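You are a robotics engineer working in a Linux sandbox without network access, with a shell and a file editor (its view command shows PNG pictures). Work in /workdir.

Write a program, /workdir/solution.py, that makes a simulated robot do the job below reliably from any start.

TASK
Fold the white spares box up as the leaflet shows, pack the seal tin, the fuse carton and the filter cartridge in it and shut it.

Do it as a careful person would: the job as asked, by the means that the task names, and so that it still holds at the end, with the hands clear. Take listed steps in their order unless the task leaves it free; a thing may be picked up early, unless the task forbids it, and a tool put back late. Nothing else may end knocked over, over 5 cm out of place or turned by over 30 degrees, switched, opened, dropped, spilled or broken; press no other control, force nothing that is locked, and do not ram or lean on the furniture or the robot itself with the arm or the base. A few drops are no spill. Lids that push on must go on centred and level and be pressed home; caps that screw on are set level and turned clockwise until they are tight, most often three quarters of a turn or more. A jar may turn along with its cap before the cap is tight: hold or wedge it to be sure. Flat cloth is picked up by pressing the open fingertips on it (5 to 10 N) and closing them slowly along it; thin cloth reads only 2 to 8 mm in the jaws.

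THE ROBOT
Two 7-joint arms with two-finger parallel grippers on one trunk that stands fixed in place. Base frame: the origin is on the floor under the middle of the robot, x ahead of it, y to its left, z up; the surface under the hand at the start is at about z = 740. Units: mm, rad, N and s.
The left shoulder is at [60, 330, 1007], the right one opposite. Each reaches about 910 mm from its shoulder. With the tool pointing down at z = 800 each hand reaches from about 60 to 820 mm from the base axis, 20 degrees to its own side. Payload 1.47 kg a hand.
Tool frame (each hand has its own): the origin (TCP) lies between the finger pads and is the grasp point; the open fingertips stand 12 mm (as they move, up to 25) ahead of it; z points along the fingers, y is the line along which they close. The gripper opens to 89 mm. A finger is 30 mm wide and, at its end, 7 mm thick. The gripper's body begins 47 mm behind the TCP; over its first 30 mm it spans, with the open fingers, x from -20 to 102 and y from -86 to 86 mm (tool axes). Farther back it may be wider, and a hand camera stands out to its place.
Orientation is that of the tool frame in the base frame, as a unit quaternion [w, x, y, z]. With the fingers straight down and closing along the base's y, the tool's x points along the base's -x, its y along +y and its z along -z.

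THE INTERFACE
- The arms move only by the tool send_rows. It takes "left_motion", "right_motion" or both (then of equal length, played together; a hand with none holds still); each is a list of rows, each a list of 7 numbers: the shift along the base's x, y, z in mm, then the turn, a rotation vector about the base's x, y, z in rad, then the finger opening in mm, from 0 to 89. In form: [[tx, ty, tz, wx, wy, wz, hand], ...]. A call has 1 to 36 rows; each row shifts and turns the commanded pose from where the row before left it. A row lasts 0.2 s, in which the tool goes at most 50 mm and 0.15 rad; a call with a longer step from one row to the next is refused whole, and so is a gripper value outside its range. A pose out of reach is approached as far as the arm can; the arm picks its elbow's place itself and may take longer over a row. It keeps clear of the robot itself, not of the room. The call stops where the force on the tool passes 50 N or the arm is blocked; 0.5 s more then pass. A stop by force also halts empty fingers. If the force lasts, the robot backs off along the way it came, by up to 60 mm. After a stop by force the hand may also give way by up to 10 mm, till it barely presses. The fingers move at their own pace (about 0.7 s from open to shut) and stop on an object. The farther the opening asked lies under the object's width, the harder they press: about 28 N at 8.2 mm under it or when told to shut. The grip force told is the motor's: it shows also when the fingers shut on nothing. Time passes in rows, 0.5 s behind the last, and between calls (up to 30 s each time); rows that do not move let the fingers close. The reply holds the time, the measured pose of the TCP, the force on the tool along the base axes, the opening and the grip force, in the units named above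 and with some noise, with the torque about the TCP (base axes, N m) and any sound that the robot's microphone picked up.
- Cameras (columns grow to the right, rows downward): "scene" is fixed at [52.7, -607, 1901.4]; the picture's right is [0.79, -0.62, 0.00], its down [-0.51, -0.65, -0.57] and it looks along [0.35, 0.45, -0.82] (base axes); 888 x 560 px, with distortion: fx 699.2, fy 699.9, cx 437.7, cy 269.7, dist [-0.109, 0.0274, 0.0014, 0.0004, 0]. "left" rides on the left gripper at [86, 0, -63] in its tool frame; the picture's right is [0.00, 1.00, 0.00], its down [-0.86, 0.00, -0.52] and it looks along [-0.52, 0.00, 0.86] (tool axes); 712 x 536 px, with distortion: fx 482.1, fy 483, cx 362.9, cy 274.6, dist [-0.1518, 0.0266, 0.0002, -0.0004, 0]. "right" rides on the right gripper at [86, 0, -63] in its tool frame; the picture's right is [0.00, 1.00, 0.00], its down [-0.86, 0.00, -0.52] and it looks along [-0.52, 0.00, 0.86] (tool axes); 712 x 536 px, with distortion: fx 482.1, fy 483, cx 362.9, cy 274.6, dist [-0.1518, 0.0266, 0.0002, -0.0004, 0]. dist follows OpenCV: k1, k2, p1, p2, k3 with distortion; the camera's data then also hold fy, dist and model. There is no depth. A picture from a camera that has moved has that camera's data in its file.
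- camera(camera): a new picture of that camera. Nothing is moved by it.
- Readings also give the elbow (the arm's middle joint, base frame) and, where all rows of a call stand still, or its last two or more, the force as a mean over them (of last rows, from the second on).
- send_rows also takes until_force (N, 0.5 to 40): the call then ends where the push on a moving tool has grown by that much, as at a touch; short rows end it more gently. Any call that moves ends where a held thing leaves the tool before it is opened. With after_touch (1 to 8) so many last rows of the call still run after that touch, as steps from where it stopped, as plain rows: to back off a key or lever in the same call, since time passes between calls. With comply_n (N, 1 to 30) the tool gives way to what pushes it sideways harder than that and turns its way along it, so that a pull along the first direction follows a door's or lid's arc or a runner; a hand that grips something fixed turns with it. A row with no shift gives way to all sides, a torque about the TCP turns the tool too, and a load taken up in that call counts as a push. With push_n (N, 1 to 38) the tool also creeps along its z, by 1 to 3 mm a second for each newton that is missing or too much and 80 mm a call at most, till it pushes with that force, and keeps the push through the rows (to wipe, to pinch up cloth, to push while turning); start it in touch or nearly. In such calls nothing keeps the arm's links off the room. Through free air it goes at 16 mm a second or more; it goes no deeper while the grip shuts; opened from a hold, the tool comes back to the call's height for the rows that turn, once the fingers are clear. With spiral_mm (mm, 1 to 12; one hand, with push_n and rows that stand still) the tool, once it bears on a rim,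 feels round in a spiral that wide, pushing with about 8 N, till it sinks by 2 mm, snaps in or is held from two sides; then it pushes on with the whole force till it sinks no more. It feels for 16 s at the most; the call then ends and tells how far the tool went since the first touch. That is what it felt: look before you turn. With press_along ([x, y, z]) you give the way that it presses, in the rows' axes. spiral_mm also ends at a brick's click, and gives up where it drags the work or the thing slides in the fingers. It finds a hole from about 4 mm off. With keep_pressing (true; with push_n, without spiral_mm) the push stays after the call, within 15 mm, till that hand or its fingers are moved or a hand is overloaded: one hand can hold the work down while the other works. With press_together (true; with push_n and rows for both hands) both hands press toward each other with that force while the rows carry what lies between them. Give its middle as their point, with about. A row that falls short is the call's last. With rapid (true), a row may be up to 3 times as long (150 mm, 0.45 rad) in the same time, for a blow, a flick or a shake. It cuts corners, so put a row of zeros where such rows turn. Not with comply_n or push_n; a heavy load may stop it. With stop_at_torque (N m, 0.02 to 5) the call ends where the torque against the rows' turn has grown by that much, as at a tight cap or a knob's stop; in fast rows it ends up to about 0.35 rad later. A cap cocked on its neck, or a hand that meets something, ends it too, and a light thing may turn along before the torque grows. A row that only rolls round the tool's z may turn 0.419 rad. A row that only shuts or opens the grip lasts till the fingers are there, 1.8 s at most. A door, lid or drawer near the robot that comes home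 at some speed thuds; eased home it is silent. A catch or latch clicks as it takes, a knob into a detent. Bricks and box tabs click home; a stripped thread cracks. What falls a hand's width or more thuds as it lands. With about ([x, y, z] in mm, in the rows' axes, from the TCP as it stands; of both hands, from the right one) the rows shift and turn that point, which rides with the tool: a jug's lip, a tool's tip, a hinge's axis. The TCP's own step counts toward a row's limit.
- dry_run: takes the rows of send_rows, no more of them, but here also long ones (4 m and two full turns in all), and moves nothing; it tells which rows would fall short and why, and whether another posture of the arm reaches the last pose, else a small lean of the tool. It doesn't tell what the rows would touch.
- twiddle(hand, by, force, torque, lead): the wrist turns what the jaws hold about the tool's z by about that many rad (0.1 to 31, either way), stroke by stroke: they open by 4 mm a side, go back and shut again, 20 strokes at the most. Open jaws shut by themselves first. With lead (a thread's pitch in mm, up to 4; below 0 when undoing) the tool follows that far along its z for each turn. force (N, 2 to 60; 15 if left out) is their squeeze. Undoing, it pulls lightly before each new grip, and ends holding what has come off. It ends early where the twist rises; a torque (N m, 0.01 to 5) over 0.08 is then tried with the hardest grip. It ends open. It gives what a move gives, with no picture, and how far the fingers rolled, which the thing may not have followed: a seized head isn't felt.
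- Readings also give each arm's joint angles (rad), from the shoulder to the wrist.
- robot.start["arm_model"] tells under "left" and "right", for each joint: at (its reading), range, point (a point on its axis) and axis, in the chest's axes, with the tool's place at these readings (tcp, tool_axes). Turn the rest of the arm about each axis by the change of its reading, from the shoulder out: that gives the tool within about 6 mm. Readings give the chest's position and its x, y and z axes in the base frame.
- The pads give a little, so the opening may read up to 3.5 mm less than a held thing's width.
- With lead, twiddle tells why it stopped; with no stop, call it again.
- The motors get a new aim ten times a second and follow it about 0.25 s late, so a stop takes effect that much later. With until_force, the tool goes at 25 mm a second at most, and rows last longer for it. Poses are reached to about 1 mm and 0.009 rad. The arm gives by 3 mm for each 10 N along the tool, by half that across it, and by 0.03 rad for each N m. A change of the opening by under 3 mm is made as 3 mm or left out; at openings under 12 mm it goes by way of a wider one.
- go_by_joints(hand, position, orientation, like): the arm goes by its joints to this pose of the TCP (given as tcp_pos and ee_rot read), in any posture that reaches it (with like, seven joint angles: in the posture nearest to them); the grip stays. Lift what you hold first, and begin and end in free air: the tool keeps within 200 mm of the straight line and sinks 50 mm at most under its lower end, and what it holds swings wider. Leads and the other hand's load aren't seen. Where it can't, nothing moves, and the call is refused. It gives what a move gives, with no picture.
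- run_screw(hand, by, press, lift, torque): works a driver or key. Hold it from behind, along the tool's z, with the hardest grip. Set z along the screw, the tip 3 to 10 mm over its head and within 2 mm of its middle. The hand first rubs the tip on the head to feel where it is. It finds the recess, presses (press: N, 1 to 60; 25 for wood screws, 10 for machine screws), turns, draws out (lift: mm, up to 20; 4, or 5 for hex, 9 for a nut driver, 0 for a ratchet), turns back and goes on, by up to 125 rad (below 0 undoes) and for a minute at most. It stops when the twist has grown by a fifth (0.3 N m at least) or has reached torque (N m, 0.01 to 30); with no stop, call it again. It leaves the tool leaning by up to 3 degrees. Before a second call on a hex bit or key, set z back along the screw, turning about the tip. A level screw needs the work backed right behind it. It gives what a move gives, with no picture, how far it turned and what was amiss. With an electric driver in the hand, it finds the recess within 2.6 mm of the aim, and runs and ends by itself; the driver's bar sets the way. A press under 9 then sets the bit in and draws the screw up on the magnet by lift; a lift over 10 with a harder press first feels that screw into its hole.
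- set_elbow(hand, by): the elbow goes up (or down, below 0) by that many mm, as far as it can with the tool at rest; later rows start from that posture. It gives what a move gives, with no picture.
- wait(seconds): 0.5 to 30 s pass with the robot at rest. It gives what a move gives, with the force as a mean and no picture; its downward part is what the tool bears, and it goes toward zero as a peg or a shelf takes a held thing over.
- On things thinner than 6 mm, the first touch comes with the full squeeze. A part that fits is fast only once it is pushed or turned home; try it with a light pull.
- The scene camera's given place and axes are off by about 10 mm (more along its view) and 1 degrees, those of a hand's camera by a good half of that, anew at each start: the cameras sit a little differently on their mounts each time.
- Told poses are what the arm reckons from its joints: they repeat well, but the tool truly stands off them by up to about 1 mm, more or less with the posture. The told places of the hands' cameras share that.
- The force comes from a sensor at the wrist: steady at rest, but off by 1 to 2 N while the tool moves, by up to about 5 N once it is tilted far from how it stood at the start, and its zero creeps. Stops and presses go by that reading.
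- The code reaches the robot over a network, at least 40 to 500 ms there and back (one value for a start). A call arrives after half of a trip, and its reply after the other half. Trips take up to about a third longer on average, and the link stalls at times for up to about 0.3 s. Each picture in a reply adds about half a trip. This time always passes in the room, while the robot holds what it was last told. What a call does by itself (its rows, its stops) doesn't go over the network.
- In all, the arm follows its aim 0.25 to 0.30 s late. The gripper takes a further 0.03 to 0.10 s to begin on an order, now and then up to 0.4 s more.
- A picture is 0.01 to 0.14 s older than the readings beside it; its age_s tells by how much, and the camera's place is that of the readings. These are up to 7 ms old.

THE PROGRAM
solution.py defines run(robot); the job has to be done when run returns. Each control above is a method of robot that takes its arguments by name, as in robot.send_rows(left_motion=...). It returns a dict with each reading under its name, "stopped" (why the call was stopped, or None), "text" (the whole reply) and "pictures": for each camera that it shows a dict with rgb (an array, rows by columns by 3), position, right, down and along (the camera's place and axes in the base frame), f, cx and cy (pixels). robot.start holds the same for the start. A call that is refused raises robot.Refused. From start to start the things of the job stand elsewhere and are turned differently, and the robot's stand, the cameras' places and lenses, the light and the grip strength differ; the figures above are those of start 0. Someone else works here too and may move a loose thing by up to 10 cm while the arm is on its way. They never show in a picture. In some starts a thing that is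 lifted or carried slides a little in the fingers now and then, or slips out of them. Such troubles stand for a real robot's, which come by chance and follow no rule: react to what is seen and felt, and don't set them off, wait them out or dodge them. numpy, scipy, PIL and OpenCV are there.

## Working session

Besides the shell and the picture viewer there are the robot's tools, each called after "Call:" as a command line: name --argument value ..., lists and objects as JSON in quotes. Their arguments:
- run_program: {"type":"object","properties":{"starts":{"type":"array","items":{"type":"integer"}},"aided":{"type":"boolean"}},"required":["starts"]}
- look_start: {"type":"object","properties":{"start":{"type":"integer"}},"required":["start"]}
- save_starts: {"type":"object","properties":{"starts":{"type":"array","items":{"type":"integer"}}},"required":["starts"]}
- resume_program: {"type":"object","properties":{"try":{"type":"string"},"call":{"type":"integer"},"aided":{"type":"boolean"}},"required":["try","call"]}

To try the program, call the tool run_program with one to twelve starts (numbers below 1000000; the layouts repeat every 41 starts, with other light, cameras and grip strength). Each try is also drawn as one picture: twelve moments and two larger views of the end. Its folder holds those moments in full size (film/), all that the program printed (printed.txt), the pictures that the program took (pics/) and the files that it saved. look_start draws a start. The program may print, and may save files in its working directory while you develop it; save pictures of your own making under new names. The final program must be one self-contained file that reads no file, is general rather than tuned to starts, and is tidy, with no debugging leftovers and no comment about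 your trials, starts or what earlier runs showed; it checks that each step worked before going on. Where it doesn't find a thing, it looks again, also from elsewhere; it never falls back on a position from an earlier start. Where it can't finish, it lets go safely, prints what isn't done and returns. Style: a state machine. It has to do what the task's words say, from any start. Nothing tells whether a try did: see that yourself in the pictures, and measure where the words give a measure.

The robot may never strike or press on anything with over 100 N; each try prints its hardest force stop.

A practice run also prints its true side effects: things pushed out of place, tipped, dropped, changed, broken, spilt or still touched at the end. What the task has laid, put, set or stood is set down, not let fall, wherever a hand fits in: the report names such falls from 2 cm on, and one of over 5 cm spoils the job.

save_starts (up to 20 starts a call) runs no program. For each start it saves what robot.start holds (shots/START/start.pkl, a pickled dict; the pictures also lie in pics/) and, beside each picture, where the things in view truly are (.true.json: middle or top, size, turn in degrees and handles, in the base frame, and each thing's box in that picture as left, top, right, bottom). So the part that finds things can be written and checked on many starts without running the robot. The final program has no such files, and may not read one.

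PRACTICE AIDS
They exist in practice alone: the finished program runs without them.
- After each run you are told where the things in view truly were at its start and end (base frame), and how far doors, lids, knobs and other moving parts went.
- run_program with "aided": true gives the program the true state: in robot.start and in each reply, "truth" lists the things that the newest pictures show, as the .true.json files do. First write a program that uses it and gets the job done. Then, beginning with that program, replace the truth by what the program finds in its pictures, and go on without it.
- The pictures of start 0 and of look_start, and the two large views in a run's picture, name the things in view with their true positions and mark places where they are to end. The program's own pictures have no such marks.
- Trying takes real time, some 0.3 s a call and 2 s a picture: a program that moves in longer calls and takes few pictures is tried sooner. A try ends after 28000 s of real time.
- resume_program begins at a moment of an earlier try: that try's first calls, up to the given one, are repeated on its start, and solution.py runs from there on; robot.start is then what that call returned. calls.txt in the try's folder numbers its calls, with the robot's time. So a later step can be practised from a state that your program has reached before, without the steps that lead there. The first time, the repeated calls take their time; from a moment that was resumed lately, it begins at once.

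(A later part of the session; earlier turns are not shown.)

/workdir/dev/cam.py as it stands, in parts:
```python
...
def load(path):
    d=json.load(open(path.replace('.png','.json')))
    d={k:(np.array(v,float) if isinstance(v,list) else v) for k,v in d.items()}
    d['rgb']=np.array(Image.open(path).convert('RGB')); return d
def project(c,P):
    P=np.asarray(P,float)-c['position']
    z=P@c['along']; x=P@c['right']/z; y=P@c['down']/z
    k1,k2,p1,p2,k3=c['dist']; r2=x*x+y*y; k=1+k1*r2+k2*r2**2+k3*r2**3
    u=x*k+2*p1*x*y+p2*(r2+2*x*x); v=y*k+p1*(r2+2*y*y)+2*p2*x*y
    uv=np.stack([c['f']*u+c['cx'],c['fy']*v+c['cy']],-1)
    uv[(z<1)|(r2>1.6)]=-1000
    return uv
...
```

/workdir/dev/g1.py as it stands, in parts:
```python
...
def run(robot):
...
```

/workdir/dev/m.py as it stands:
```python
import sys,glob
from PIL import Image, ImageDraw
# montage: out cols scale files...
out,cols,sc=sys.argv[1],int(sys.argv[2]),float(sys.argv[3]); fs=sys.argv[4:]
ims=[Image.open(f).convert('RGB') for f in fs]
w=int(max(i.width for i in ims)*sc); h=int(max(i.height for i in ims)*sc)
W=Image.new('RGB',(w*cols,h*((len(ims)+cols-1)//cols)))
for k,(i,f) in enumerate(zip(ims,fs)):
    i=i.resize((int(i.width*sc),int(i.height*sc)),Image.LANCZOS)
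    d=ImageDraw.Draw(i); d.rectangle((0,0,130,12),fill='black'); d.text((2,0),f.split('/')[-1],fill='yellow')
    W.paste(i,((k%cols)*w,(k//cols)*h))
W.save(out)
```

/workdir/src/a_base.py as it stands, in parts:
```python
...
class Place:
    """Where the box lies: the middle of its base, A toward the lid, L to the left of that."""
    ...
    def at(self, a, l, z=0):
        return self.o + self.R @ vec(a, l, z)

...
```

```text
truly, at the start (base frame, mm): white spares box middle [552.0, 152.0, 741.0], turned -106.0 degrees; seal tin middle [343.0, 33.0, 750.0], turned 160.0 degrees; white spares box inside top [553.0, 152.0, 743.0], turned -106.0 degrees; fuse carton middle [537.0, -150.0, 750.0], turned -18.0 degrees; filter cartridge middle [439.0, -26.0, 750.0], turned 116.0 degrees; white spares box front wall middle [463.0, 177.0, 741.0], turned to -0.0 degrees (shut 90.0, open 0.0); white spares box left front ear middle [492.0, 281.0, 741.0], turned to -0.0 degrees (shut 90.0, open 0.0); white spares box wall top middle [435.0, 185.0, 741.0], turned to -0.0 degrees (shut 90.0, open 0.0); white spares box inner wall middle [408.0, 193.0, 741.0], turned to -0.0 degrees (shut 90.0, open 0.0); white spares box left side middle [581.0, 256.0, 741.0], turned to -0.0 degrees (shut 90.0, open 0.0); white spares box right front ear middle [434.0, 75.0, 741.0], turned to -0.0 degrees (shut 90.0, open 0.0); worn seal middle [512.0, 388.0, 745.0], turned 90.0 degrees; worn seal middle [422.0, 388.0, 745.0], turned 90.0 degrees; white spares box right side middle [523.0, 49.0, 741.0], turned to -0.0 degrees (shut 90.0, open 0.0); white spares box back wall middle [640.0, 127.0, 741.0], turned to -0.0 degrees (shut 90.0, open 0.0); white spares box left back ear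 middle [669.0, 230.0, 741.0], turned to 0.0 degrees (shut 90.0, open 0.0)
truly, at the end (base frame, mm): white spares box middle [552.0, 152.0, 741.0], turned -106.0 degrees; seal tin middle [343.0, 33.0, 750.0], turned 160.0 degrees; white spares box inside top [553.0, 152.0, 743.0], turned -106.0 degrees; fuse carton middle [537.0, -150.0, 750.0], turned -18.0 degrees; filter cartridge middle [439.0, -26.0, 750.0], turned 116.0 degrees; knurled piston nut middle [492.0, 513.0, 872.0], turned -90.0 degrees; follower plate middle [492.0, 513.0, 858.0], turned 90.0 degrees; new seal middle [492.0, 513.0, 847.0], turned 90.0 degrees; guide ring middle [492.0, 513.0, 834.0], turned 90.0 degrees; white spares box right side middle [523.0, 49.0, 741.0], turned to -0.0 degrees (shut 90.0, open 0.0); new seal middle [492.0, 513.0, 820.0], turned 90.0 degrees; white spares box right front ear middle [434.0, 75.0, 741.0], turned to -0.0 degrees (shut 90.0, open 0.0); white spares box right back ear middle [611.0, 25.0, 741.0], turned to 0.0 degrees (shut 90.0, open 0.0); white spares box front wall middle [463.0, 177.0, 741.0], turned to -0.0 degrees (shut 90.0, open 0.0); white spares box wall top middle [435.0, 185.0, 741.0], turned to -0.0 degrees (shut 90.0, open 0.0); white spares box back wall middle [640.0, 127.0, 741.0], turned to -0.0 degrees (shut 90.0, open 0.0)
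truly, parts that move: white spares box front wall turns from 90 (shut) to 0 (open) degrees: -0 at the start, -0 to -0 on the way, -0 at the end; white spares box left front ear turns from 90 (shut) to 0 (open) degrees: -0 at the start, -0 to -0 on the way, -0 at the end; white spares box wall top turns from 90 (shut) to 0 (open) degrees: -0 at the start, -0 to -0 on the way, -0 at the end; white spares box inner wall turns from 90 (shut) to 0 (open) degrees: -0 at the start, -0 to -0 on the way, -0 at the end; white spares box left side turns from 90 (shut) to 0 (open) degrees: -0 at the start, -0 to -0 on the way, -0 at the end; white spares box right front ear turns from 90 (shut) to 0 (open) degrees: -0 at the start, -0 to -0 on the way, -0 at the end; white spares box right side turns from 90 (shut) to 0 (open) degrees: -0 at the start, -0 to -0 on the way, -0 at the end; white spares box back wall turns from 90 (shut) to 0 (open) degrees: -0 at the start, -0 to -0 on the way, -0 at the end
end #11 t25 |l e=-0.1,0.1,-0.1 f=-0.1,-0.2,-0.3 w=88.8 |r e=0.0,0.0,0.0 f=-0.1,0.0,0.2 w=88.8 | @552,152,-16

start 9: the program ran to its end; ended at 27 s after 11 calls; force stops 0; side effects: none; picture: runs/045_start9/film.png
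truly, at the start (base frame, mm): white spares box middle [577.0, -41.0, 741.0], turned -44.0 degrees; seal tin middle [455.0, -256.0, 750.0], turned -28.0 degrees; white spares box inside top [578.0, -40.0, 743.0], turned -44.0 degrees; fuse carton middle [724.0, -211.0, 750.0], turned -118.0 degrees; filter cartridge middle [690.0, -294.0, 750.0], turned 34.0 degrees; white spares box left front ear middle [436.0, -32.0, 741.0], turned to -0.0 degrees (shut 90.0, open 0.0); white spares box left side middle [500.0, 34.0, 741.0], turned to -0.0 degrees (shut 90.0, open 0.0); white spares box inner wall middle [472.0, -148.0, 741.0], turned to -0.0 degrees (shut 90.0, open 0.0); white spares box left back ear middle [565.0, 99.0, 741.0], turned to 0.0 degrees (shut 90.0, open 0.0); white spares box wall top middle [492.0, -128.0, 741.0], turned to -0.0 degrees (shut 90.0, open 0.0); white spares box front wall middle [512.0, -107.0, 741.0], turned to -0.0 degrees (shut 90.0, open 0.0); white spares box right front ear middle [589.0, -182.0, 741.0], turned to -0.0 degrees (shut 90.0, open 0.0); worn seal middle [522.0, 288.0, 745.0], turned 90.0 degrees; white spares box left lid wing middle [636.0, 156.0, 741.0], turned to 0.0 degrees (shut 90.0, open 0.0); white spares box back wall middle [642.0, 25.0, 741.0], turned to -0.0 degrees (shut 90.0, open 0.0); knurled piston nut middle [592.0, 413.0, 872.0], turned -90.0 degrees
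truly, at the end (base frame, mm): white spares box middle [577.0, -41.0, 741.0], turned -44.0 degrees; seal tin middle [455.0, -256.0, 750.0], turned -28.0 degrees; white spares box inside top [578.0, -40.0, 743.0], turned -44.0 degrees; fuse carton middle [724.0, -211.0, 750.0], turned -118.0 degrees; filter cartridge middle [690.0, -294.0, 750.0], turned 34.0 degrees; white spares box left side middle [500.0, 34.0, 741.0], turned to -0.0 degrees (shut 90.0, open 0.0); white spares box left front ear middle [436.0, -32.0, 741.0], turned to -0.0 degrees (shut 90.0, open 0.0); white spares box left back ear middle [565.0, 99.0, 741.0], turned to 0.0 degrees (shut 90.0, open 0.0); new seal middle [592.0, 413.0, 847.0], turned 90.0 degrees; white spares box front wall middle [512.0, -107.0, 741.0], turned to -0.0 degrees (shut 90.0, open 0.0); white spares box back wall middle [642.0, 25.0, 741.0], turned to -0.0 degrees (shut 90.0, open 0.0); guide ring middle [592.0, 413.0, 834.0], turned 90.0 degrees; white spares box wall top middle [492.0, -128.0, 741.0], turned to -0.0 degrees (shut 90.0, open 0.0); new seal middle [592.0, 413.0, 820.0], turned 90.0 degrees; white spares box inner wall middle [472.0, -148.0, 741.0], turned to -0.0 degrees (shut 90.0, open 0.0); white spares box left lid wing middle [636.0, 156.0, 741.0], turned to 0.0 degrees (shut 90.0, open 0.0)
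truly, parts that move: white spares box left front ear turns from 90 (shut) to 0 (open) degrees: -0 at the start, -0 to -0 on the way, -0 at the end; white spares box left side turns from 90 (shut) to 0 (open) degrees: -0 at the start, -0 to -0 on the way, -0 at the end; white spares box inner wall turns from 90 (shut) to 0 (open) degrees: -0 at the start, -0 to -0 on the way, -0 at the end; white spares box left back ear turns from 90 (shut) to 0 (open) degrees: 0 at the start, 0 to 0 on the way, 0 at the end; white spares box wall top turns from 90 (shut) to 0 (open) degrees: -0 at the start, -0 to -0 on the way, -0 at the end; white spares box front wall turns from 90 (shut) to 0 (open) degrees: -0 at the start, -0 to -0 on the way, -0 at the end; white spares box right front ear turns from 90 (shut) to 0 (open) degrees: -0 at the start, -0 to -0 on the way, -0 at the end; white spares box left lid wing turns from 90 (shut) to 0 (open) degrees: 0 at the start, 0 to 0 on the way, 0 at the end
end #11 t26 |l e=0.2,-0.3,-0.1 f=0.0,0.0,-0.4 w=88.8 |r e=0.0,0.0,0.0 f=0.1,0.1,0.0 w=88.8 | @577,-41,46

start 10: the program ran to its end; ended at 25 s after 11 calls; force stops 0; side effects: none; picture: runs/045_start10/film.png
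truly, at the start (base frame, mm): white spares box middle [529.0, 168.0, 741.0], turned -106.0 degrees; seal tin middle [564.0, -178.0, 750.0], turned 144.0 degrees; white spares box inside top [530.0, 168.0, 743.0], turned -106.0 degrees; fuse carton middle [544.0, -95.0, 750.0], turned -138.0 degrees; filter cartridge middle [660.0, -138.0, 750.0], turned 131.0 degrees; white spares box wall top middle [412.0, 201.0, 741.0], turned to -0.0 degrees (shut 90.0, open 0.0); white spares box front wall middle [440.0, 193.0, 741.0], turned to -0.0 degrees (shut 90.0, open 0.0); white spares box inner wall middle [385.0, 209.0, 741.0], turned to -0.0 degrees (shut 90.0, open 0.0); white spares box right front ear middle [410.0, 90.0, 741.0], turned to -0.0 degrees (shut 90.0, open 0.0); white spares box left front ear middle [469.0, 296.0, 741.0], turned to -0.0 degrees (shut 90.0, open 0.0); white spares box right side middle [499.0, 65.0, 741.0], turned to -0.0 degrees (shut 90.0, open 0.0); white spares box left side middle [558.0, 271.0, 741.0], turned to -0.0 degrees (shut 90.0, open 0.0); worn seal middle [472.0, 388.0, 745.0], turned 90.0 degrees; white spares box back wall middle [617.0, 143.0, 741.0], turned to -0.0 degrees (shut 90.0, open 0.0); white spares box right back ear middle [588.0, 40.0, 741.0], turned to 0.0 degrees (shut 90.0, open 0.0); follower plate middle [542.0, 513.0, 858.0], turned 90.0 degrees
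truly, at the end (base frame, mm): white spares box middle [529.0, 168.0, 741.0], turned -106.0 degrees; seal tin middle [564.0, -178.0, 750.0], turned 144.0 degrees; white spares box inside top [530.0, 168.0, 743.0], turned -106.0 degrees; fuse carton middle [544.0, -95.0, 750.0], turned -138.0 degrees; filter cartridge middle [660.0, -138.0, 750.0], turned 131.0 degrees; white spares box right side middle [499.0, 65.0, 741.0], turned to -0.0 degrees (shut 90.0, open 0.0); white spares box right back ear middle [588.0, 40.0, 741.0], turned to 0.0 degrees (shut 90.0, open 0.0); white spares box right front ear middle [410.0, 90.0, 741.0], turned to -0.0 degrees (shut 90.0, open 0.0); new seal middle [542.0, 513.0, 820.0], turned 90.0 degrees; white spares box back wall middle [617.0, 143.0, 741.0], turned to -0.0 degrees (shut 90.0, open 0.0); white spares box front wall middle [440.0, 193.0, 741.0], turned to -0.0 degrees (shut 90.0, open 0.0); white spares box right lid wing middle [678.0, 26.0, 741.0], turned to 0.0 degrees (shut 90.0, open 0.0); white spares box wall top middle [412.0, 201.0, 741.0], turned to -0.0 degrees (shut 90.0, open 0.0); worn seal middle [472.0, 388.0, 745.0], turned 90.0 degrees; white spares box inner wall middle [385.0, 209.0, 741.0], turned to -0.0 degrees (shut 90.0, open 0.0); white spares box lid middle [701.0, 119.0, 741.0], turned to -0.0 degrees (shut 90.0, open 0.0)
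truly, parts that move: white spares box wall top turns from 90 (shut) to 0 (open) degrees: -0 at the start, -0 to -0 on the way, -0 at the end; white spares box front wall turns from 90 (shut) to 0 (open) degrees: -0 at the start, -0 to -0 on the way, -0 at the end; white spares box inner wall turns from 90 (shut) to 0 (open) degrees: -0 at the start, -0 to -0 on the way, -0 at the end; white spares box right front ear turns from 90 (shut) to 0 (open) degrees: -0 at the start, -0 to -0 on the way, -0 at the end; white spares box left front ear turns from 90 (shut) to 0 (open) degrees: -0 at the start, -0 to -0 on the way, -0 at the end; white spares box right side turns from 90 (shut) to 0 (open) degrees: -0 at the start, -0 to -0 on the way, -0 at the end; white spares box left side turns from 90 (shut) to 0 (open) degrees: -0 at the start, -0 to -0 on the way, -0 at the end; white spares box back wall turns from 90 (shut) to 0 (open) degrees: -0 at the start, -0 to -0 on the way, -0 at the end
end #11 t25 |l e=0.2,-0.2,0.0 f=0.5,-0.4,-0.9 w=88.8 |r e=0.0,0.0,0.0 f=-0.3,-0.4,0.3 w=88.8 | @529,168,-16

start 11: the program crashed; ended at 3 s after 1 calls; force stops 0; side effects: none; picture: runs/045_start11/film.png
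truly, at the start (base frame, mm): white spares box middle [446.0, 20.0, 741.0], turned -85.0 degrees; seal tin middle [605.0, -186.0, 750.0], turned -36.0 degrees; white spares box inside top [447.0, 20.0, 743.0], turned -85.0 degrees; fuse carton middle [450.0, -268.0, 750.0], turned -65.0 degrees; filter cartridge middle [529.0, -254.0, 750.0], turned 173.0 degrees; white spares box front wall middle [354.0, 12.0, 741.0], turned to -0.0 degrees (shut 90.0, open 0.0); white spares box wall top middle [325.0, 10.0, 741.0], turned to -0.0 degrees (shut 90.0, open 0.0); white spares box left front ear middle [344.0, 119.0, 741.0], turned to -0.0 degrees (shut 90.0, open 0.0); white spares box inner wall middle [297.0, 7.0, 741.0], turned to -0.0 degrees (shut 90.0, open 0.0); white spares box left side middle [437.0, 127.0, 741.0], turned to -0.0 degrees (shut 90.0, open 0.0); white spares box right front ear middle [363.0, -94.0, 741.0], turned to -0.0 degrees (shut 90.0, open 0.0); white spares box right side middle [455.0, -87.0, 741.0], turned to -0.0 degrees (shut 90.0, open 0.0); white spares box back wall middle [538.0, 28.0, 741.0], turned to -0.0 degrees (shut 90.0, open 0.0); white spares box left back ear middle [528.0, 135.0, 741.0], turned to 0.0 degrees (shut 90.0, open 0.0); white spares box right back ear middle [546.0, -79.0, 741.0], turned to 0.0 degrees (shut 90.0, open 0.0); grease tub middle [332.0, -620.0, 764.0], turned -90.0 degrees
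truly, at the end (base frame, mm): white spares box middle [446.0, 20.0, 741.0], turned -85.0 degrees; seal tin middle [605.0, -186.0, 750.0], turned -36.0 degrees; white spares box inside top [447.0, 20.0, 743.0], turned -85.0 degrees; fuse carton middle [450.0, -268.0, 750.0], turned -65.0 degrees; filter cartridge middle [529.0, -254.0, 750.0], turned 173.0 degrees; white spares box left side middle [437.0, 127.0, 741.0], turned to -0.0 degrees (shut 90.0, open 0.0); white spares box left front ear middle [344.0, 119.0, 741.0], turned to -0.0 degrees (shut 90.0, open 0.0); white spares box left back ear middle [528.0, 135.0, 741.0], turned to 0.0 degrees (shut 90.0, open 0.0); white spares box front wall middle [354.0, 12.0, 741.0], turned to -0.0 degrees (shut 90.0, open 0.0); white spares box back wall middle [538.0, 28.0, 741.0], turned to -0.0 degrees (shut 90.0, open 0.0); white spares box wall top middle [325.0, 10.0, 741.0], turned to -0.0 degrees (shut 90.0, open 0.0); white spares box inner wall middle [297.0, 7.0, 741.0], turned to -0.0 degrees (shut 90.0, open 0.0); white spares box right side middle [455.0, -87.0, 741.0], turned to -0.0 degrees (shut 90.0, open 0.0); white spares box right front ear middle [363.0, -94.0, 741.0], turned to -0.0 degrees (shut 90.0, open 0.0); worn seal middle [522.0, 288.0, 745.0], turned 90.0 degrees; white spares box left lid wing middle [619.0, 131.0, 741.0], turned to 0.0 degrees (shut 90.0, open 0.0)
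truly, parts that move: white spares box front wall turns from 90 (shut) to 0 (open) degrees: -0 at the start, -0 to -0 on the way, -0 at the end; white spares box wall top turns from 90 (shut) to 0 (open) degrees: -0 at the start, -0 to -0 on the way, -0 at the end; white spares box left front ear turns from 90 (shut) to 0 (open) degrees: -0 at the start, -0 to -0 on the way, -0 at the end; white spares box inner wall turns from 90 (shut) to 0 (open) degrees: -0 at the start, -0 to -0 on the way, -0 at the end; white spares box left side turns from 90 (shut) to 0 (open) degrees: -0 at the start, -0 to -0 on the way, -0 at the end; white spares box right front ear turns from 90 (shut) to 0 (open) degrees: -0 at the start, -0 to -0 on the way, -0 at the end; white spares box right side turns from 90 (shut) to 0 (open) degrees: -0 at the start, -0 to -0 on the way, -0 at the end; white spares box back wall turns from 90 (shut) to 0 (open) degrees: -0 at the start, -0 to -0 on the way, -0 at the end
Traceback (most recent call last):
  File "solution.py", line 539, in run
    go({'left':view_pose(540,250,500,0,0),'right':view_pose(540,-170,500,0,0)})
    ~~^^^^^^^^^^^^^^^^^^^^^^^^^^^^^^^^^^^^^^^^^^^^^^^^^^^^^^^^^^^^^^^^^^^^^^^^^
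  File "solution.py", line 538, in go
    arms.travel(g,over=300)
    ~~~~~~~~~~~^^^^^^^^^^^^
  File "solution.py", line 253, in travel
    self.follow({h: self.route(h, goal, over) for h, goal in goals.items()}, step=48, swing=0.145)
    ~~~~~~~~~~~^^^^^^^^^^^^^^^^^^^^^^^^^^^^^^^^^^^^^^^^^^^^^^^^^^^^^^^^^^^^^^^^^^^^^^^^^^^^^^^^^^^
  File "solution.py", line 190, in follow
    why, paths = self.send(paths, **options)
                 ~~~~~~~~~^^^^^^^^^^^^^^^^^^
  File "solution.py", line 169, in send
    why = self.note(self.robot.send_rows(**rows, **options))['stopped']
          ~~~~~~~~~^^^^^^^^^^^^^^^^^^^^^^^^^^^^^^^^^^^^^^^^^
  File "solution.py", line 135, in note
    raise Trouble('the %s hand cannot reach there' % hand)
<run_path>.Trouble: the right hand cannot reach there
```

```bash
cd /workdir; python - <<'E'
import pickle,glob,numpy as np
f='runs/045_start11/log.pkl'
with open(f,'rb') as fh: n,name,kw,r=pickle.load(fh)
print({k:v for k,v in r.items() if k!='truth'})
for s in range(30):
    d=pickle.load(open('shots/%d/start.pkl'%s,'rb'))
    print(s,*[(d[h+'_tcp_pos'],np.round(d[h+'_joint angles'],1).tolist()) for h in('left','right')]) if s in (0,3,9,11,13,15,21,24,26) else 0
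print(d['arm_model']['left'].keys() if isinstance(d['arm_model']['left'],dict) else type(d['arm_model']['left']))
print(d['arm_model']['right'])
E
```

```text
{'stopped': None, 'time_s': 2.9, 'left_tcp_pos': [430.3, 115.4, 1103.6], 'left_ee_rot': [0.081, -0.552, 0.827, -0.062], 'left_wrist_force': [0.1, 0.1, -0.3], 'left_moment': [0.0, 0.0, 0.0], 'left_width': 88.8, 'left_gripper_force': 0.0, 'left_joint angles': [0.44, -0.319, 0.113, 2.025, -0.061, 1.253, -1.4], 'left_elbow': [19.0, 343.0, 1302.0], 'right_tcp_pos': [427.8, -298.6, 1086.5], 'right_ee_rot': [0.073, 0.504, 0.859, 0.05], 'right_wrist_force': [0.1, 0.1, 0.0], 'right_moment': [-0.01, 0.01, 0.01], 'right_width': 88.8, 'right_gripper_force': 0.1, 'right_joint angles': [-2.375, -1.782, 0.346, 2.044, 1.384, 2.697, 3.054], 'right_elbow': [286.1, -137.0, 994.0], 'right hand out of reach, approached as far as the arm can': "row 10 (row 10: the arm would meet the robot's body; short by 9.0 mm and 0.122 rad)", "left joints allow a turn about the tool's z of": [1.745, -5.411], "right joints allow a turn about the tool's z of": [0.0, -6.283], 'chest position': [0.0, -0.0, 1007.0], 'chest axes': [[1.0, 0.0, 0.0], [0.0, 1.0, 0.0], [0.0, 0.0, 1.0]]}
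0 ([435.9, 156.1, 1021.3], [0.7, -0.2, -0.2, 2.1, -0.1, 1.2, -2.7]) ([402.8, -227.4, 1044.4], [1.3, -0.7, -0.8, 2.2, -0.5, 1.5, -2.4])
3 ([389.8, 250.3, 1065.4], [0.6, -0.5, -0.3, 2.2, -0.1, 1.4, -2.8]) ([372.6, -122.1, 1075.9], [1.1, -0.4, -0.4, 2.1, -0.1, 1.4, -2.4])
9 ([382.7, 80.7, 1061.2], [0.7, -0.2, -0.1, 2.0, -0.0, 1.4, -2.5]) ([380.0, -263.9, 1074.9], [1.3, -0.8, -0.7, 2.2, -0.5, 1.6, -2.4])
11 ([389.9, 35.4, 1081.5], [0.6, -0.1, 0.1, 1.8, 0.0, 1.4, -2.4]) ([392.3, -362.4, 1058.2], [-1.1, -0.7, 0.7, 2.2, 0.4, 1.5, 2.6])
13 ([461.2, 38.7, 1005.3], [0.4, 0.1, 0.2, 1.9, -0.0, 1.2, -2.5]) ([455.3, -450.6, 1041.6], [-1.4, -0.4, 0.9, 2.0, 0.3, 1.4, 2.5])
15 ([436.0, 155.8, 1047.6], [0.7, -0.2, -0.2, 2.0, -0.1, 1.3, -2.7]) ([382.2, -260.4, 1083.2], [1.3, -0.8, -0.7, 2.2, -0.5, 1.6, -2.4])
21 ([368.8, 130.7, 1076.2], [0.8, -0.4, -0.2, 2.1, -0.1, 1.4, -2.5]) ([530.8, -250.4, 983.3], [2.0, -0.9, -1.4, 1.9, -0.8, 1.5, -2.4])
24 ([453.3, 92.2, 1019.0], [0.5, -0.1, 0.0, 2.0, 0.0, 1.2, -2.6]) ([431.3, -288.5, 1035.1], [1.1, -0.6, -0.8, 2.2, -0.4, 1.4, -2.7])
26 ([451.6, 102.4, 1014.2], [0.5, -0.1, 0.0, 2.0, 0.0, 1.2, -2.6]) ([476.1, -241.0, 1013.4], [1.6, -0.6, -1.2, 2.1, -0.5, 1.4, -2.5])
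dict_keys(['at', 'range', 'point', 'axis', 'slides', 'tcp', 'tool_axes'])
{'at': [-0.9526, 0.70564, 1.46904, 1.65859, -0.70808, 1.4371, -2.54486], 'range': [[-3.05433, 3.05433], [-2.02458, 2.05949], [-3.05433, 3.05433], [-0.05236, 3.15905], [-3.05433, 3.05433], [-1.65806, 3.10669], [-3.05433, 3.05433]], 'point': [[60.0, -330.0, 0.0], [60.0, -330.0, 0.0], [170.1, -484.9, 223.0], [215.0, -457.9, 219.6], [530.5, -304.2, 232.5], [530.5, -304.2, 232.5], [593.4, -261.3, 135.6]], 'axis': [[0.0, 0.0, 1.0], [0.815, 0.5795, 0.0], [0.3758, -0.5286, 0.7612], [-0.356, 0.676, 0.6452], [0.8193, 0.5578, -0.1324], [-0.5627, 0.8267, 0.0007], [0.0004, 0.0011, -1.0]], 'slides': [False, False, False, False, False, False, False], 'tcp': [593.4, -261.1, -14.2], 'tool_axes': [[-1.0, -0.0009, -0.0004], [-0.0009, 1.0, 0.0011], [0.0004, 0.0011, -1.0]]}
```

```bash
cd /workdir; cat > dev/logs.py <<'E'
import pickle,glob,numpy as np
from scipy.spatial.transform import Rotation
def logs(run):
    f=glob.glob('/workdir/runs/'+run+'/**/log.pkl',recursive=True)[0]; L=[]
    with open(f,'rb') as fh:
        while True:
            try: L.append(pickle.load(fh))
            except EOFError: break
    return L
def q2R(q): return Rotation.from_quat([*q[1:],q[0]]).as_matrix()
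def head(R):
    u=Rotation.align_vectors([[0,0,-1]],[R[:,2]])[0].apply(R[:,0]); return np.degrees(np.arctan2(u[1],u[0]))
E
python - <<'E'
import sys; sys.path.insert(0,'/workdir/dev')
from logs import *
for run in('045_start0','045_start5','045_start9'):
  for n,name,kw,r in logs(run):
    if name=='send_rows':
        print(run[4:],n,*['%s h=%.0f j=%s el=%s'%(h[0],head(q2R(r[h+'_ee_rot'])),np.round(r[h+'_joint angles'],2).tolist(),[int(v) for v in r[h+'_elbow']]) for h in('left','right') if h+'_motion' in kw])
for s in range(30):
    d=pickle.load(open('/workdir/shots/%d/start.pkl'%s,'rb'))
    print(s,[(round(d[h+'_joint angles'][0],1),round(d[h+'_joint angles'][2],1),round(d[h+'_joint angles'][6],1)) for h in('left','right')],end='; ')
E
```

```text
start0 1 l h=0 j=[0.07, -0.51, 0.13, 2.22, -0.05, 0.89, 0.22] el=[-36, 330, 1287] r h=0 j=[0.64, -0.41, -0.16, 2.13, -0.37, 0.96, 0.62] el=[9, -378, 1295]
start0 4 l h=80 j=[-0.14, -0.11, 0.48, 1.81, -0.11, 1.45, 1.73] el=[77, 307, 1303] r h=-0 j=[0.48, -0.98, -0.49, 2.39, -0.46, 1.31, 0.17] el=[-122, -452, 1207]
start0 6 l h=-80 j=[0.06, -0.13, 0.15, 2.02, 0.59, 1.1, -1.42] el=[73, 321, 1304]
start0 8 l h=-0 j=[-0.46, -0.81, 0.06, 2.4, 0.2, 1.22, -0.46] el=[-95, 248, 1247] r h=-80 j=[0.48, 0.08, 0.2, 1.65, -0.09, 1.46, 2.08] el=[121, -286, 1295]
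start0 10 r h=80 j=[0.38, 0.0, 0.18, 1.92, 0.51, 0.91, -1.09] el=[106, -301, 1300]
start5 1 l h=0 j=[0.57, -0.52, -0.26, 2.21, -0.35, 0.94, 0.44] el=[-18, 396, 1285] r h=0 j=[0.85, -0.43, -0.32, 2.12, -0.47, 0.99, 0.69] el=[22, -398, 1294]
start5 4 l h=80 j=[0.4, -0.09, -0.04, 1.81, -0.16, 1.46, 1.78] el=[84, 322, 1304] r h=0 j=[0.62, -1.05, -0.54, 2.38, -0.57, 1.37, 0.26] el=[-112, -488, 1191]
start5 6 l h=-80 j=[0.53, -0.14, -0.3, 2.04, 0.52, 1.07, -1.38] el=[76, 338, 1304]
start5 8 l h=0 j=[-0.05, -0.83, -0.2, 2.41, -0.07, 1.19, -0.2] el=[-122, 331, 1243] r h=-80 j=[0.66, 0.07, 0.01, 1.66, -0.07, 1.45, 2.08] el=[117, -285, 1295]
start5 10 r h=80 j=[0.55, 0.0, 0.01, 1.92, 0.51, 0.9, -1.09] el=[105, -302, 1300]
start9 1 l h=-0 j=[0.04, -0.51, 0.14, 2.22, -0.03, 0.89, 0.19] el=[-38, 327, 1288] r h=0 j=[0.58, -0.41, -0.11, 2.13, -0.34, 0.96, 0.6] el=[4, -373, 1296]
start9 4 l h=80 j=[-0.18, -0.1, 0.51, 1.81, -0.1, 1.46, 1.74] el=[80, 307, 1303] r h=-0 j=[0.42, -0.96, -0.46, 2.39, -0.42, 1.28, 0.12] el=[-123, -437, 1214]
start9 6 l h=-80 j=[0.03, -0.13, 0.18, 2.02, 0.59, 1.11, -1.42] el=[73, 319, 1303]
start9 8 l h=0 j=[-0.51, -0.82, 0.09, 2.4, 0.23, 1.22, -0.48] el=[-92, 239, 1246] r h=-80 j=[0.44, 0.08, 0.24, 1.64, -0.1, 1.46, 2.08] el=[121, -286, 1294]
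start9 10 r h=80 j=[0.34, 0.0, 0.22, 1.92, 0.5, 0.9, -1.08] el=[105, -302, 1300]
0 [(0.7, -0.2, -2.7), (1.3, -0.8, -2.4)]; 1 [(0.9, -0.5, -2.6), (1.5, -0.9, -2.4)]; 2 [(0.7, -0.2, -2.6), (1.4, -0.8, -2.4)]; 3 [(0.6, -0.3, -2.8), (1.1, -0.4, -2.4)]; 4 [(0.8, -0.1, -2.5), (1.5, -1.0, -2.4)]; 5 [(1.3, -0.9, -2.6), (1.6, -1.1, -2.5)]; 6 [(1.4, -0.8, -2.4), (1.1, -0.6, -2.6)]; 7 [(2.1, -1.6, -2.5), (1.0, -0.5, -2.6)]; 8 [(1.7, -1.3, -2.5), (1.5, -0.9, -2.4)]; 9 [(0.7, -0.1, -2.5), (1.3, -0.7, -2.4)]; 10 [(0.7, -0.3, -2.7), (1.5, -0.8, -2.4)]; 11 [(0.6, 0.1, -2.4), (-1.1, 0.7, 2.6)]; 12 [(1.3, -0.7, -2.5), (1.5, -1.1, -2.5)]; 13 [(0.4, 0.2, -2.5), (-1.4, 0.9, 2.5)]; 14 [(1.0, -0.5, -2.6), (1.1, -0.6, -2.6)]; 15 [(0.7, -0.2, -2.7), (1.3, -0.7, -2.4)]; 16 [(0.4, 0.0, -2.7), (1.9, -1.6, -2.7)]; 17 [(1.5, -1.1, -2.5), (-0.9, 1.5, -2.4)]; 18 [(0.7, -0.3, -2.7), (1.4, -0.8, -2.4)]; 19 [(0.7, -0.2, -2.6), (1.5, -0.9, -2.5)]; 20 [(0.7, -0.3, -2.7), (-1.0, 1.5, -2.6)]; 21 [(0.8, -0.2, -2.5), (2.0, -1.4, -2.4)]; 22 [(-1.4, 1.0, 2.7), (0.5, 0.1, -2.5)]; 23 [(1.4, -0.8, -2.4), (0.5, 0.0, -2.6)]; 24 [(0.5, 0.0, -2.6), (1.1, -0.8, -2.7)]; 25 [(0.6, -0.3, -2.8), (1.4, -0.9, -2.5)]; 26 [(0.5, 0.0, -2.6), (1.6, -1.2, -2.5)]; 27 [(0.7, -0.2, -2.7), (1.4, -0.8, -2.4)]; 28 [(0.7, -0.2, -2.7), (-1.3, 1.6, -2.6)]; 29 [(0.6, -0.3, -2.8), (-1.0, 1.5, -2.5)]; 
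```

```bash
cd /workdir; ls runs/045_start3/pics; cat runs/045_start3/pics/$(ls runs/045_start3/pics | grep json | grep -v true| head -1); python dev/m.py tmp/a.png 3 0.85 $(ls runs/045_start3/pics/*.png | grep -v 000_)
```

```text
000_left.json
000_left.png
000_right.json
000_right.png
000_scene.json
000_scene.png
003_left.json
003_left.png
004_right.json
004_right.png
006_left.json
006_left.png
009_left.json
009_left.png
011_right.json
011_right.png
014_right.json
014_right.png
{"position": [303.9, 250.1, 1128.3], "right": [-0.0012, 1.0, 0.0014], "down": [0.8554, 0.0003, 0.518], "along": [0.518, 0.0018, -0.8554], "f": 482.1, "cx": 362.9, "cy": 274.6, "fy": 483.0, "dist": [-0.1518, 0.0266, 0.0002, -0.0004, 0], "model": "radial", "age_s": 0.028}
```

View /workdir/tmp/a.png

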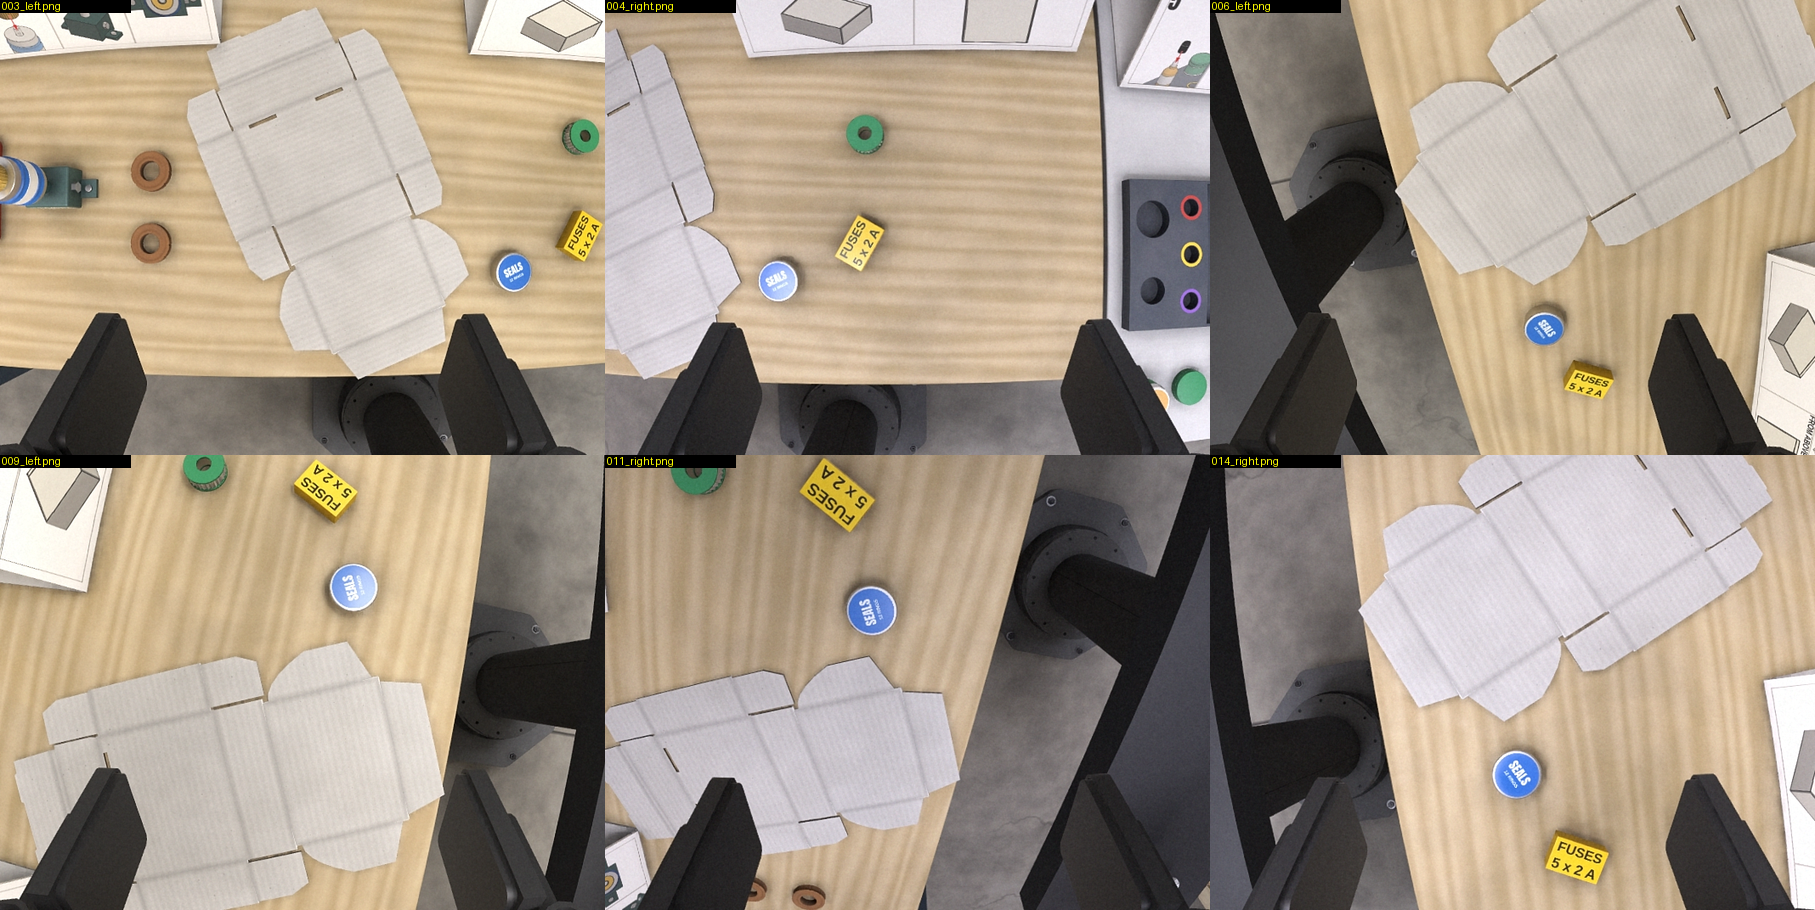

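```bash
cd /workdir; cat > dev/data.py <<'E'
import sys,glob,json,numpy as np
sys.path.insert(0,'/workdir/dev')
from cam import load
from logs import logs
def pics(run,skip0=True):
    out=[]
    for f in sorted(glob.glob('/workdir/runs/%s/pics/*.png'%run)):
        n=f.split('/')[-1]
        if 'scene' in n or (skip0 and n.startswith('000')): continue
        out.append((n[4:-4],load(f),n))
    return out
def truths(s):
    T={}
    for f in glob.glob('/workdir/shots/%d/pics/*.true.json'%s):
        for t in json.load(open(f))['things']: T[t['name']]=t
    return T
E
python - <<'E'
import sys; sys.path.insert(0,'/workdir/dev')
from data import *
from cam import *
exec(open('/workdir/src/a_base.py').read())
for s in range(11):
    T=truths(s); b=T['white spares box']; box=Place(*b['centre'][:2],b['yaw']+90)
    line=''
    for h,c,n in pics('045_start%d'%s):
        def col(P):
            uv=project(c,np.array(P)); ok=(uv[:,0]>5)&(uv[:,0]<700)&(uv[:,1]>5)&(uv[:,1]<370)
            if ok.sum()<3: return np.full(3,np.nan)
            return np.median(c['rgb'][uv[ok,1].astype(int),uv[ok,0].astype(int)],0)
        card=col([box.at(a,l,3) for a in range(-150,260,10) for l in range(-60,61,10)])
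        wood=col([box.at(a,l*k,0) for a in range(-100,220,5) for l in (145,150,155) for k in(1,-1)])
        f=lambda v:np.log((v[0]+20)/(v[2]+20))
        g=lambda v:np.log((v[1]+20)/np.sqrt((v[0]+20)*(v[2]+20)))
        line+=' %s %3.0f %.2f %.2f|%.2f %.2f'%(h[0],card[1],f(card),f(wood),g(card),g(wood))
    print(s,line)
E
```

```text
0  l 159 0.01 0.30|0.03 0.08 r 200 -0.08 0.20|0.03 0.08 l 163 0.01 0.29|0.02 0.07 l 176 0.02 0.28|0.02 0.07 r 197 -0.08 0.20|0.02 0.08 r 203 -0.08 0.22|0.03 0.08
1  l 194 0.07 0.34|0.02 0.06 r 192 0.02 0.29|0.02 0.06 l 205 0.07 0.33|0.02 0.07 l 196 0.07 0.34|0.02 0.07 r 192 0.02 0.30|0.02 0.07 r 227 0.02 0.30|0.02 0.06
2  l 163 -0.03 0.25|0.00 0.06 r 182 0.02 0.28|-0.01 0.04 l 150 -0.03 0.26|-0.00 0.05 l 165 -0.03 0.23|0.00 0.04 r 187 0.02 0.28|-0.01 0.04 r 208 0.02 0.30|-0.00 0.05
3  l 204 0.07 0.33|0.00 0.05 r 202 0.00 0.26|-0.03 0.02 l 195 0.07 0.33|-0.00 0.05 l 206 0.07 0.34|-0.00 0.05 r 194 -0.00 0.26|-0.03 0.02 r 215 -0.01 0.27|-0.03 0.02
4  l 192 -0.08 0.20|0.00 0.05 r 186 -0.08 0.18|-0.01 0.04 l 173 -0.08 0.19|-0.00 0.04 l 172 -0.08 0.20|0.00 0.05 r 173 -0.08 0.18|-0.00 0.04 r 172 -0.08 0.19|-0.00 0.04
5  l 212 -0.21 0.07|0.04 0.09 r 161 -0.01 0.26|-0.01 0.04 l 191 -0.21 0.06|0.04 0.09 l 203 -0.20 0.06|0.04 0.08 r 175 -0.02 0.25|-0.01 0.04 r 161 -0.02 0.25|-0.01 0.03
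6  l 220 -0.02 0.25|0.01 0.06 r 209 0.04 0.31|0.01 0.05 l 215 -0.01 0.24|0.02 0.06 l 200 -0.01 0.24|0.02 0.06 r 196 0.03 0.31|0.01 0.06 r 224 0.03 0.32|0.01 0.06
7  l 206 0.00 0.27|-0.00 0.05 r 193 0.00 0.28|-0.00 0.05 l 188 0.00 0.27|-0.00 0.04 l 216 0.00 0.27|-0.00 0.04 r 214 0.01 0.28|0.00 0.05 r 202 0.01 0.29|-0.00 0.04
8  l 208 -0.04 0.24|0.02 0.07 r 213 0.11 0.37|0.00 0.05 l 212 -0.03 0.25|0.02 0.07 l 192 -0.03 0.20|0.02 0.06 r 199 0.11 0.37|-0.00 0.04 r 195 0.10 0.38|0.00 0.04
9  l 195 -0.01 0.26|0.00 0.05 r 202 -0.03 0.25|0.02 0.07 l 190 -0.01 0.26|0.00 0.05 l 205 -0.01 0.26|0.00 0.05 r 194 -0.02 0.25|0.02 0.07 r 193 -0.02 0.25|0.02 0.07
10  l 210 -0.05 0.22|-0.01 0.04 r 189 -0.07 0.19|-0.01 0.03 l 201 -0.05 0.21|-0.01 0.04 l 195 -0.05 0.21|-0.01 0.04 r 205 -0.07 0.20|-0.01 0.04 r 188 -0.06 0.22|-0.01 0.04
```

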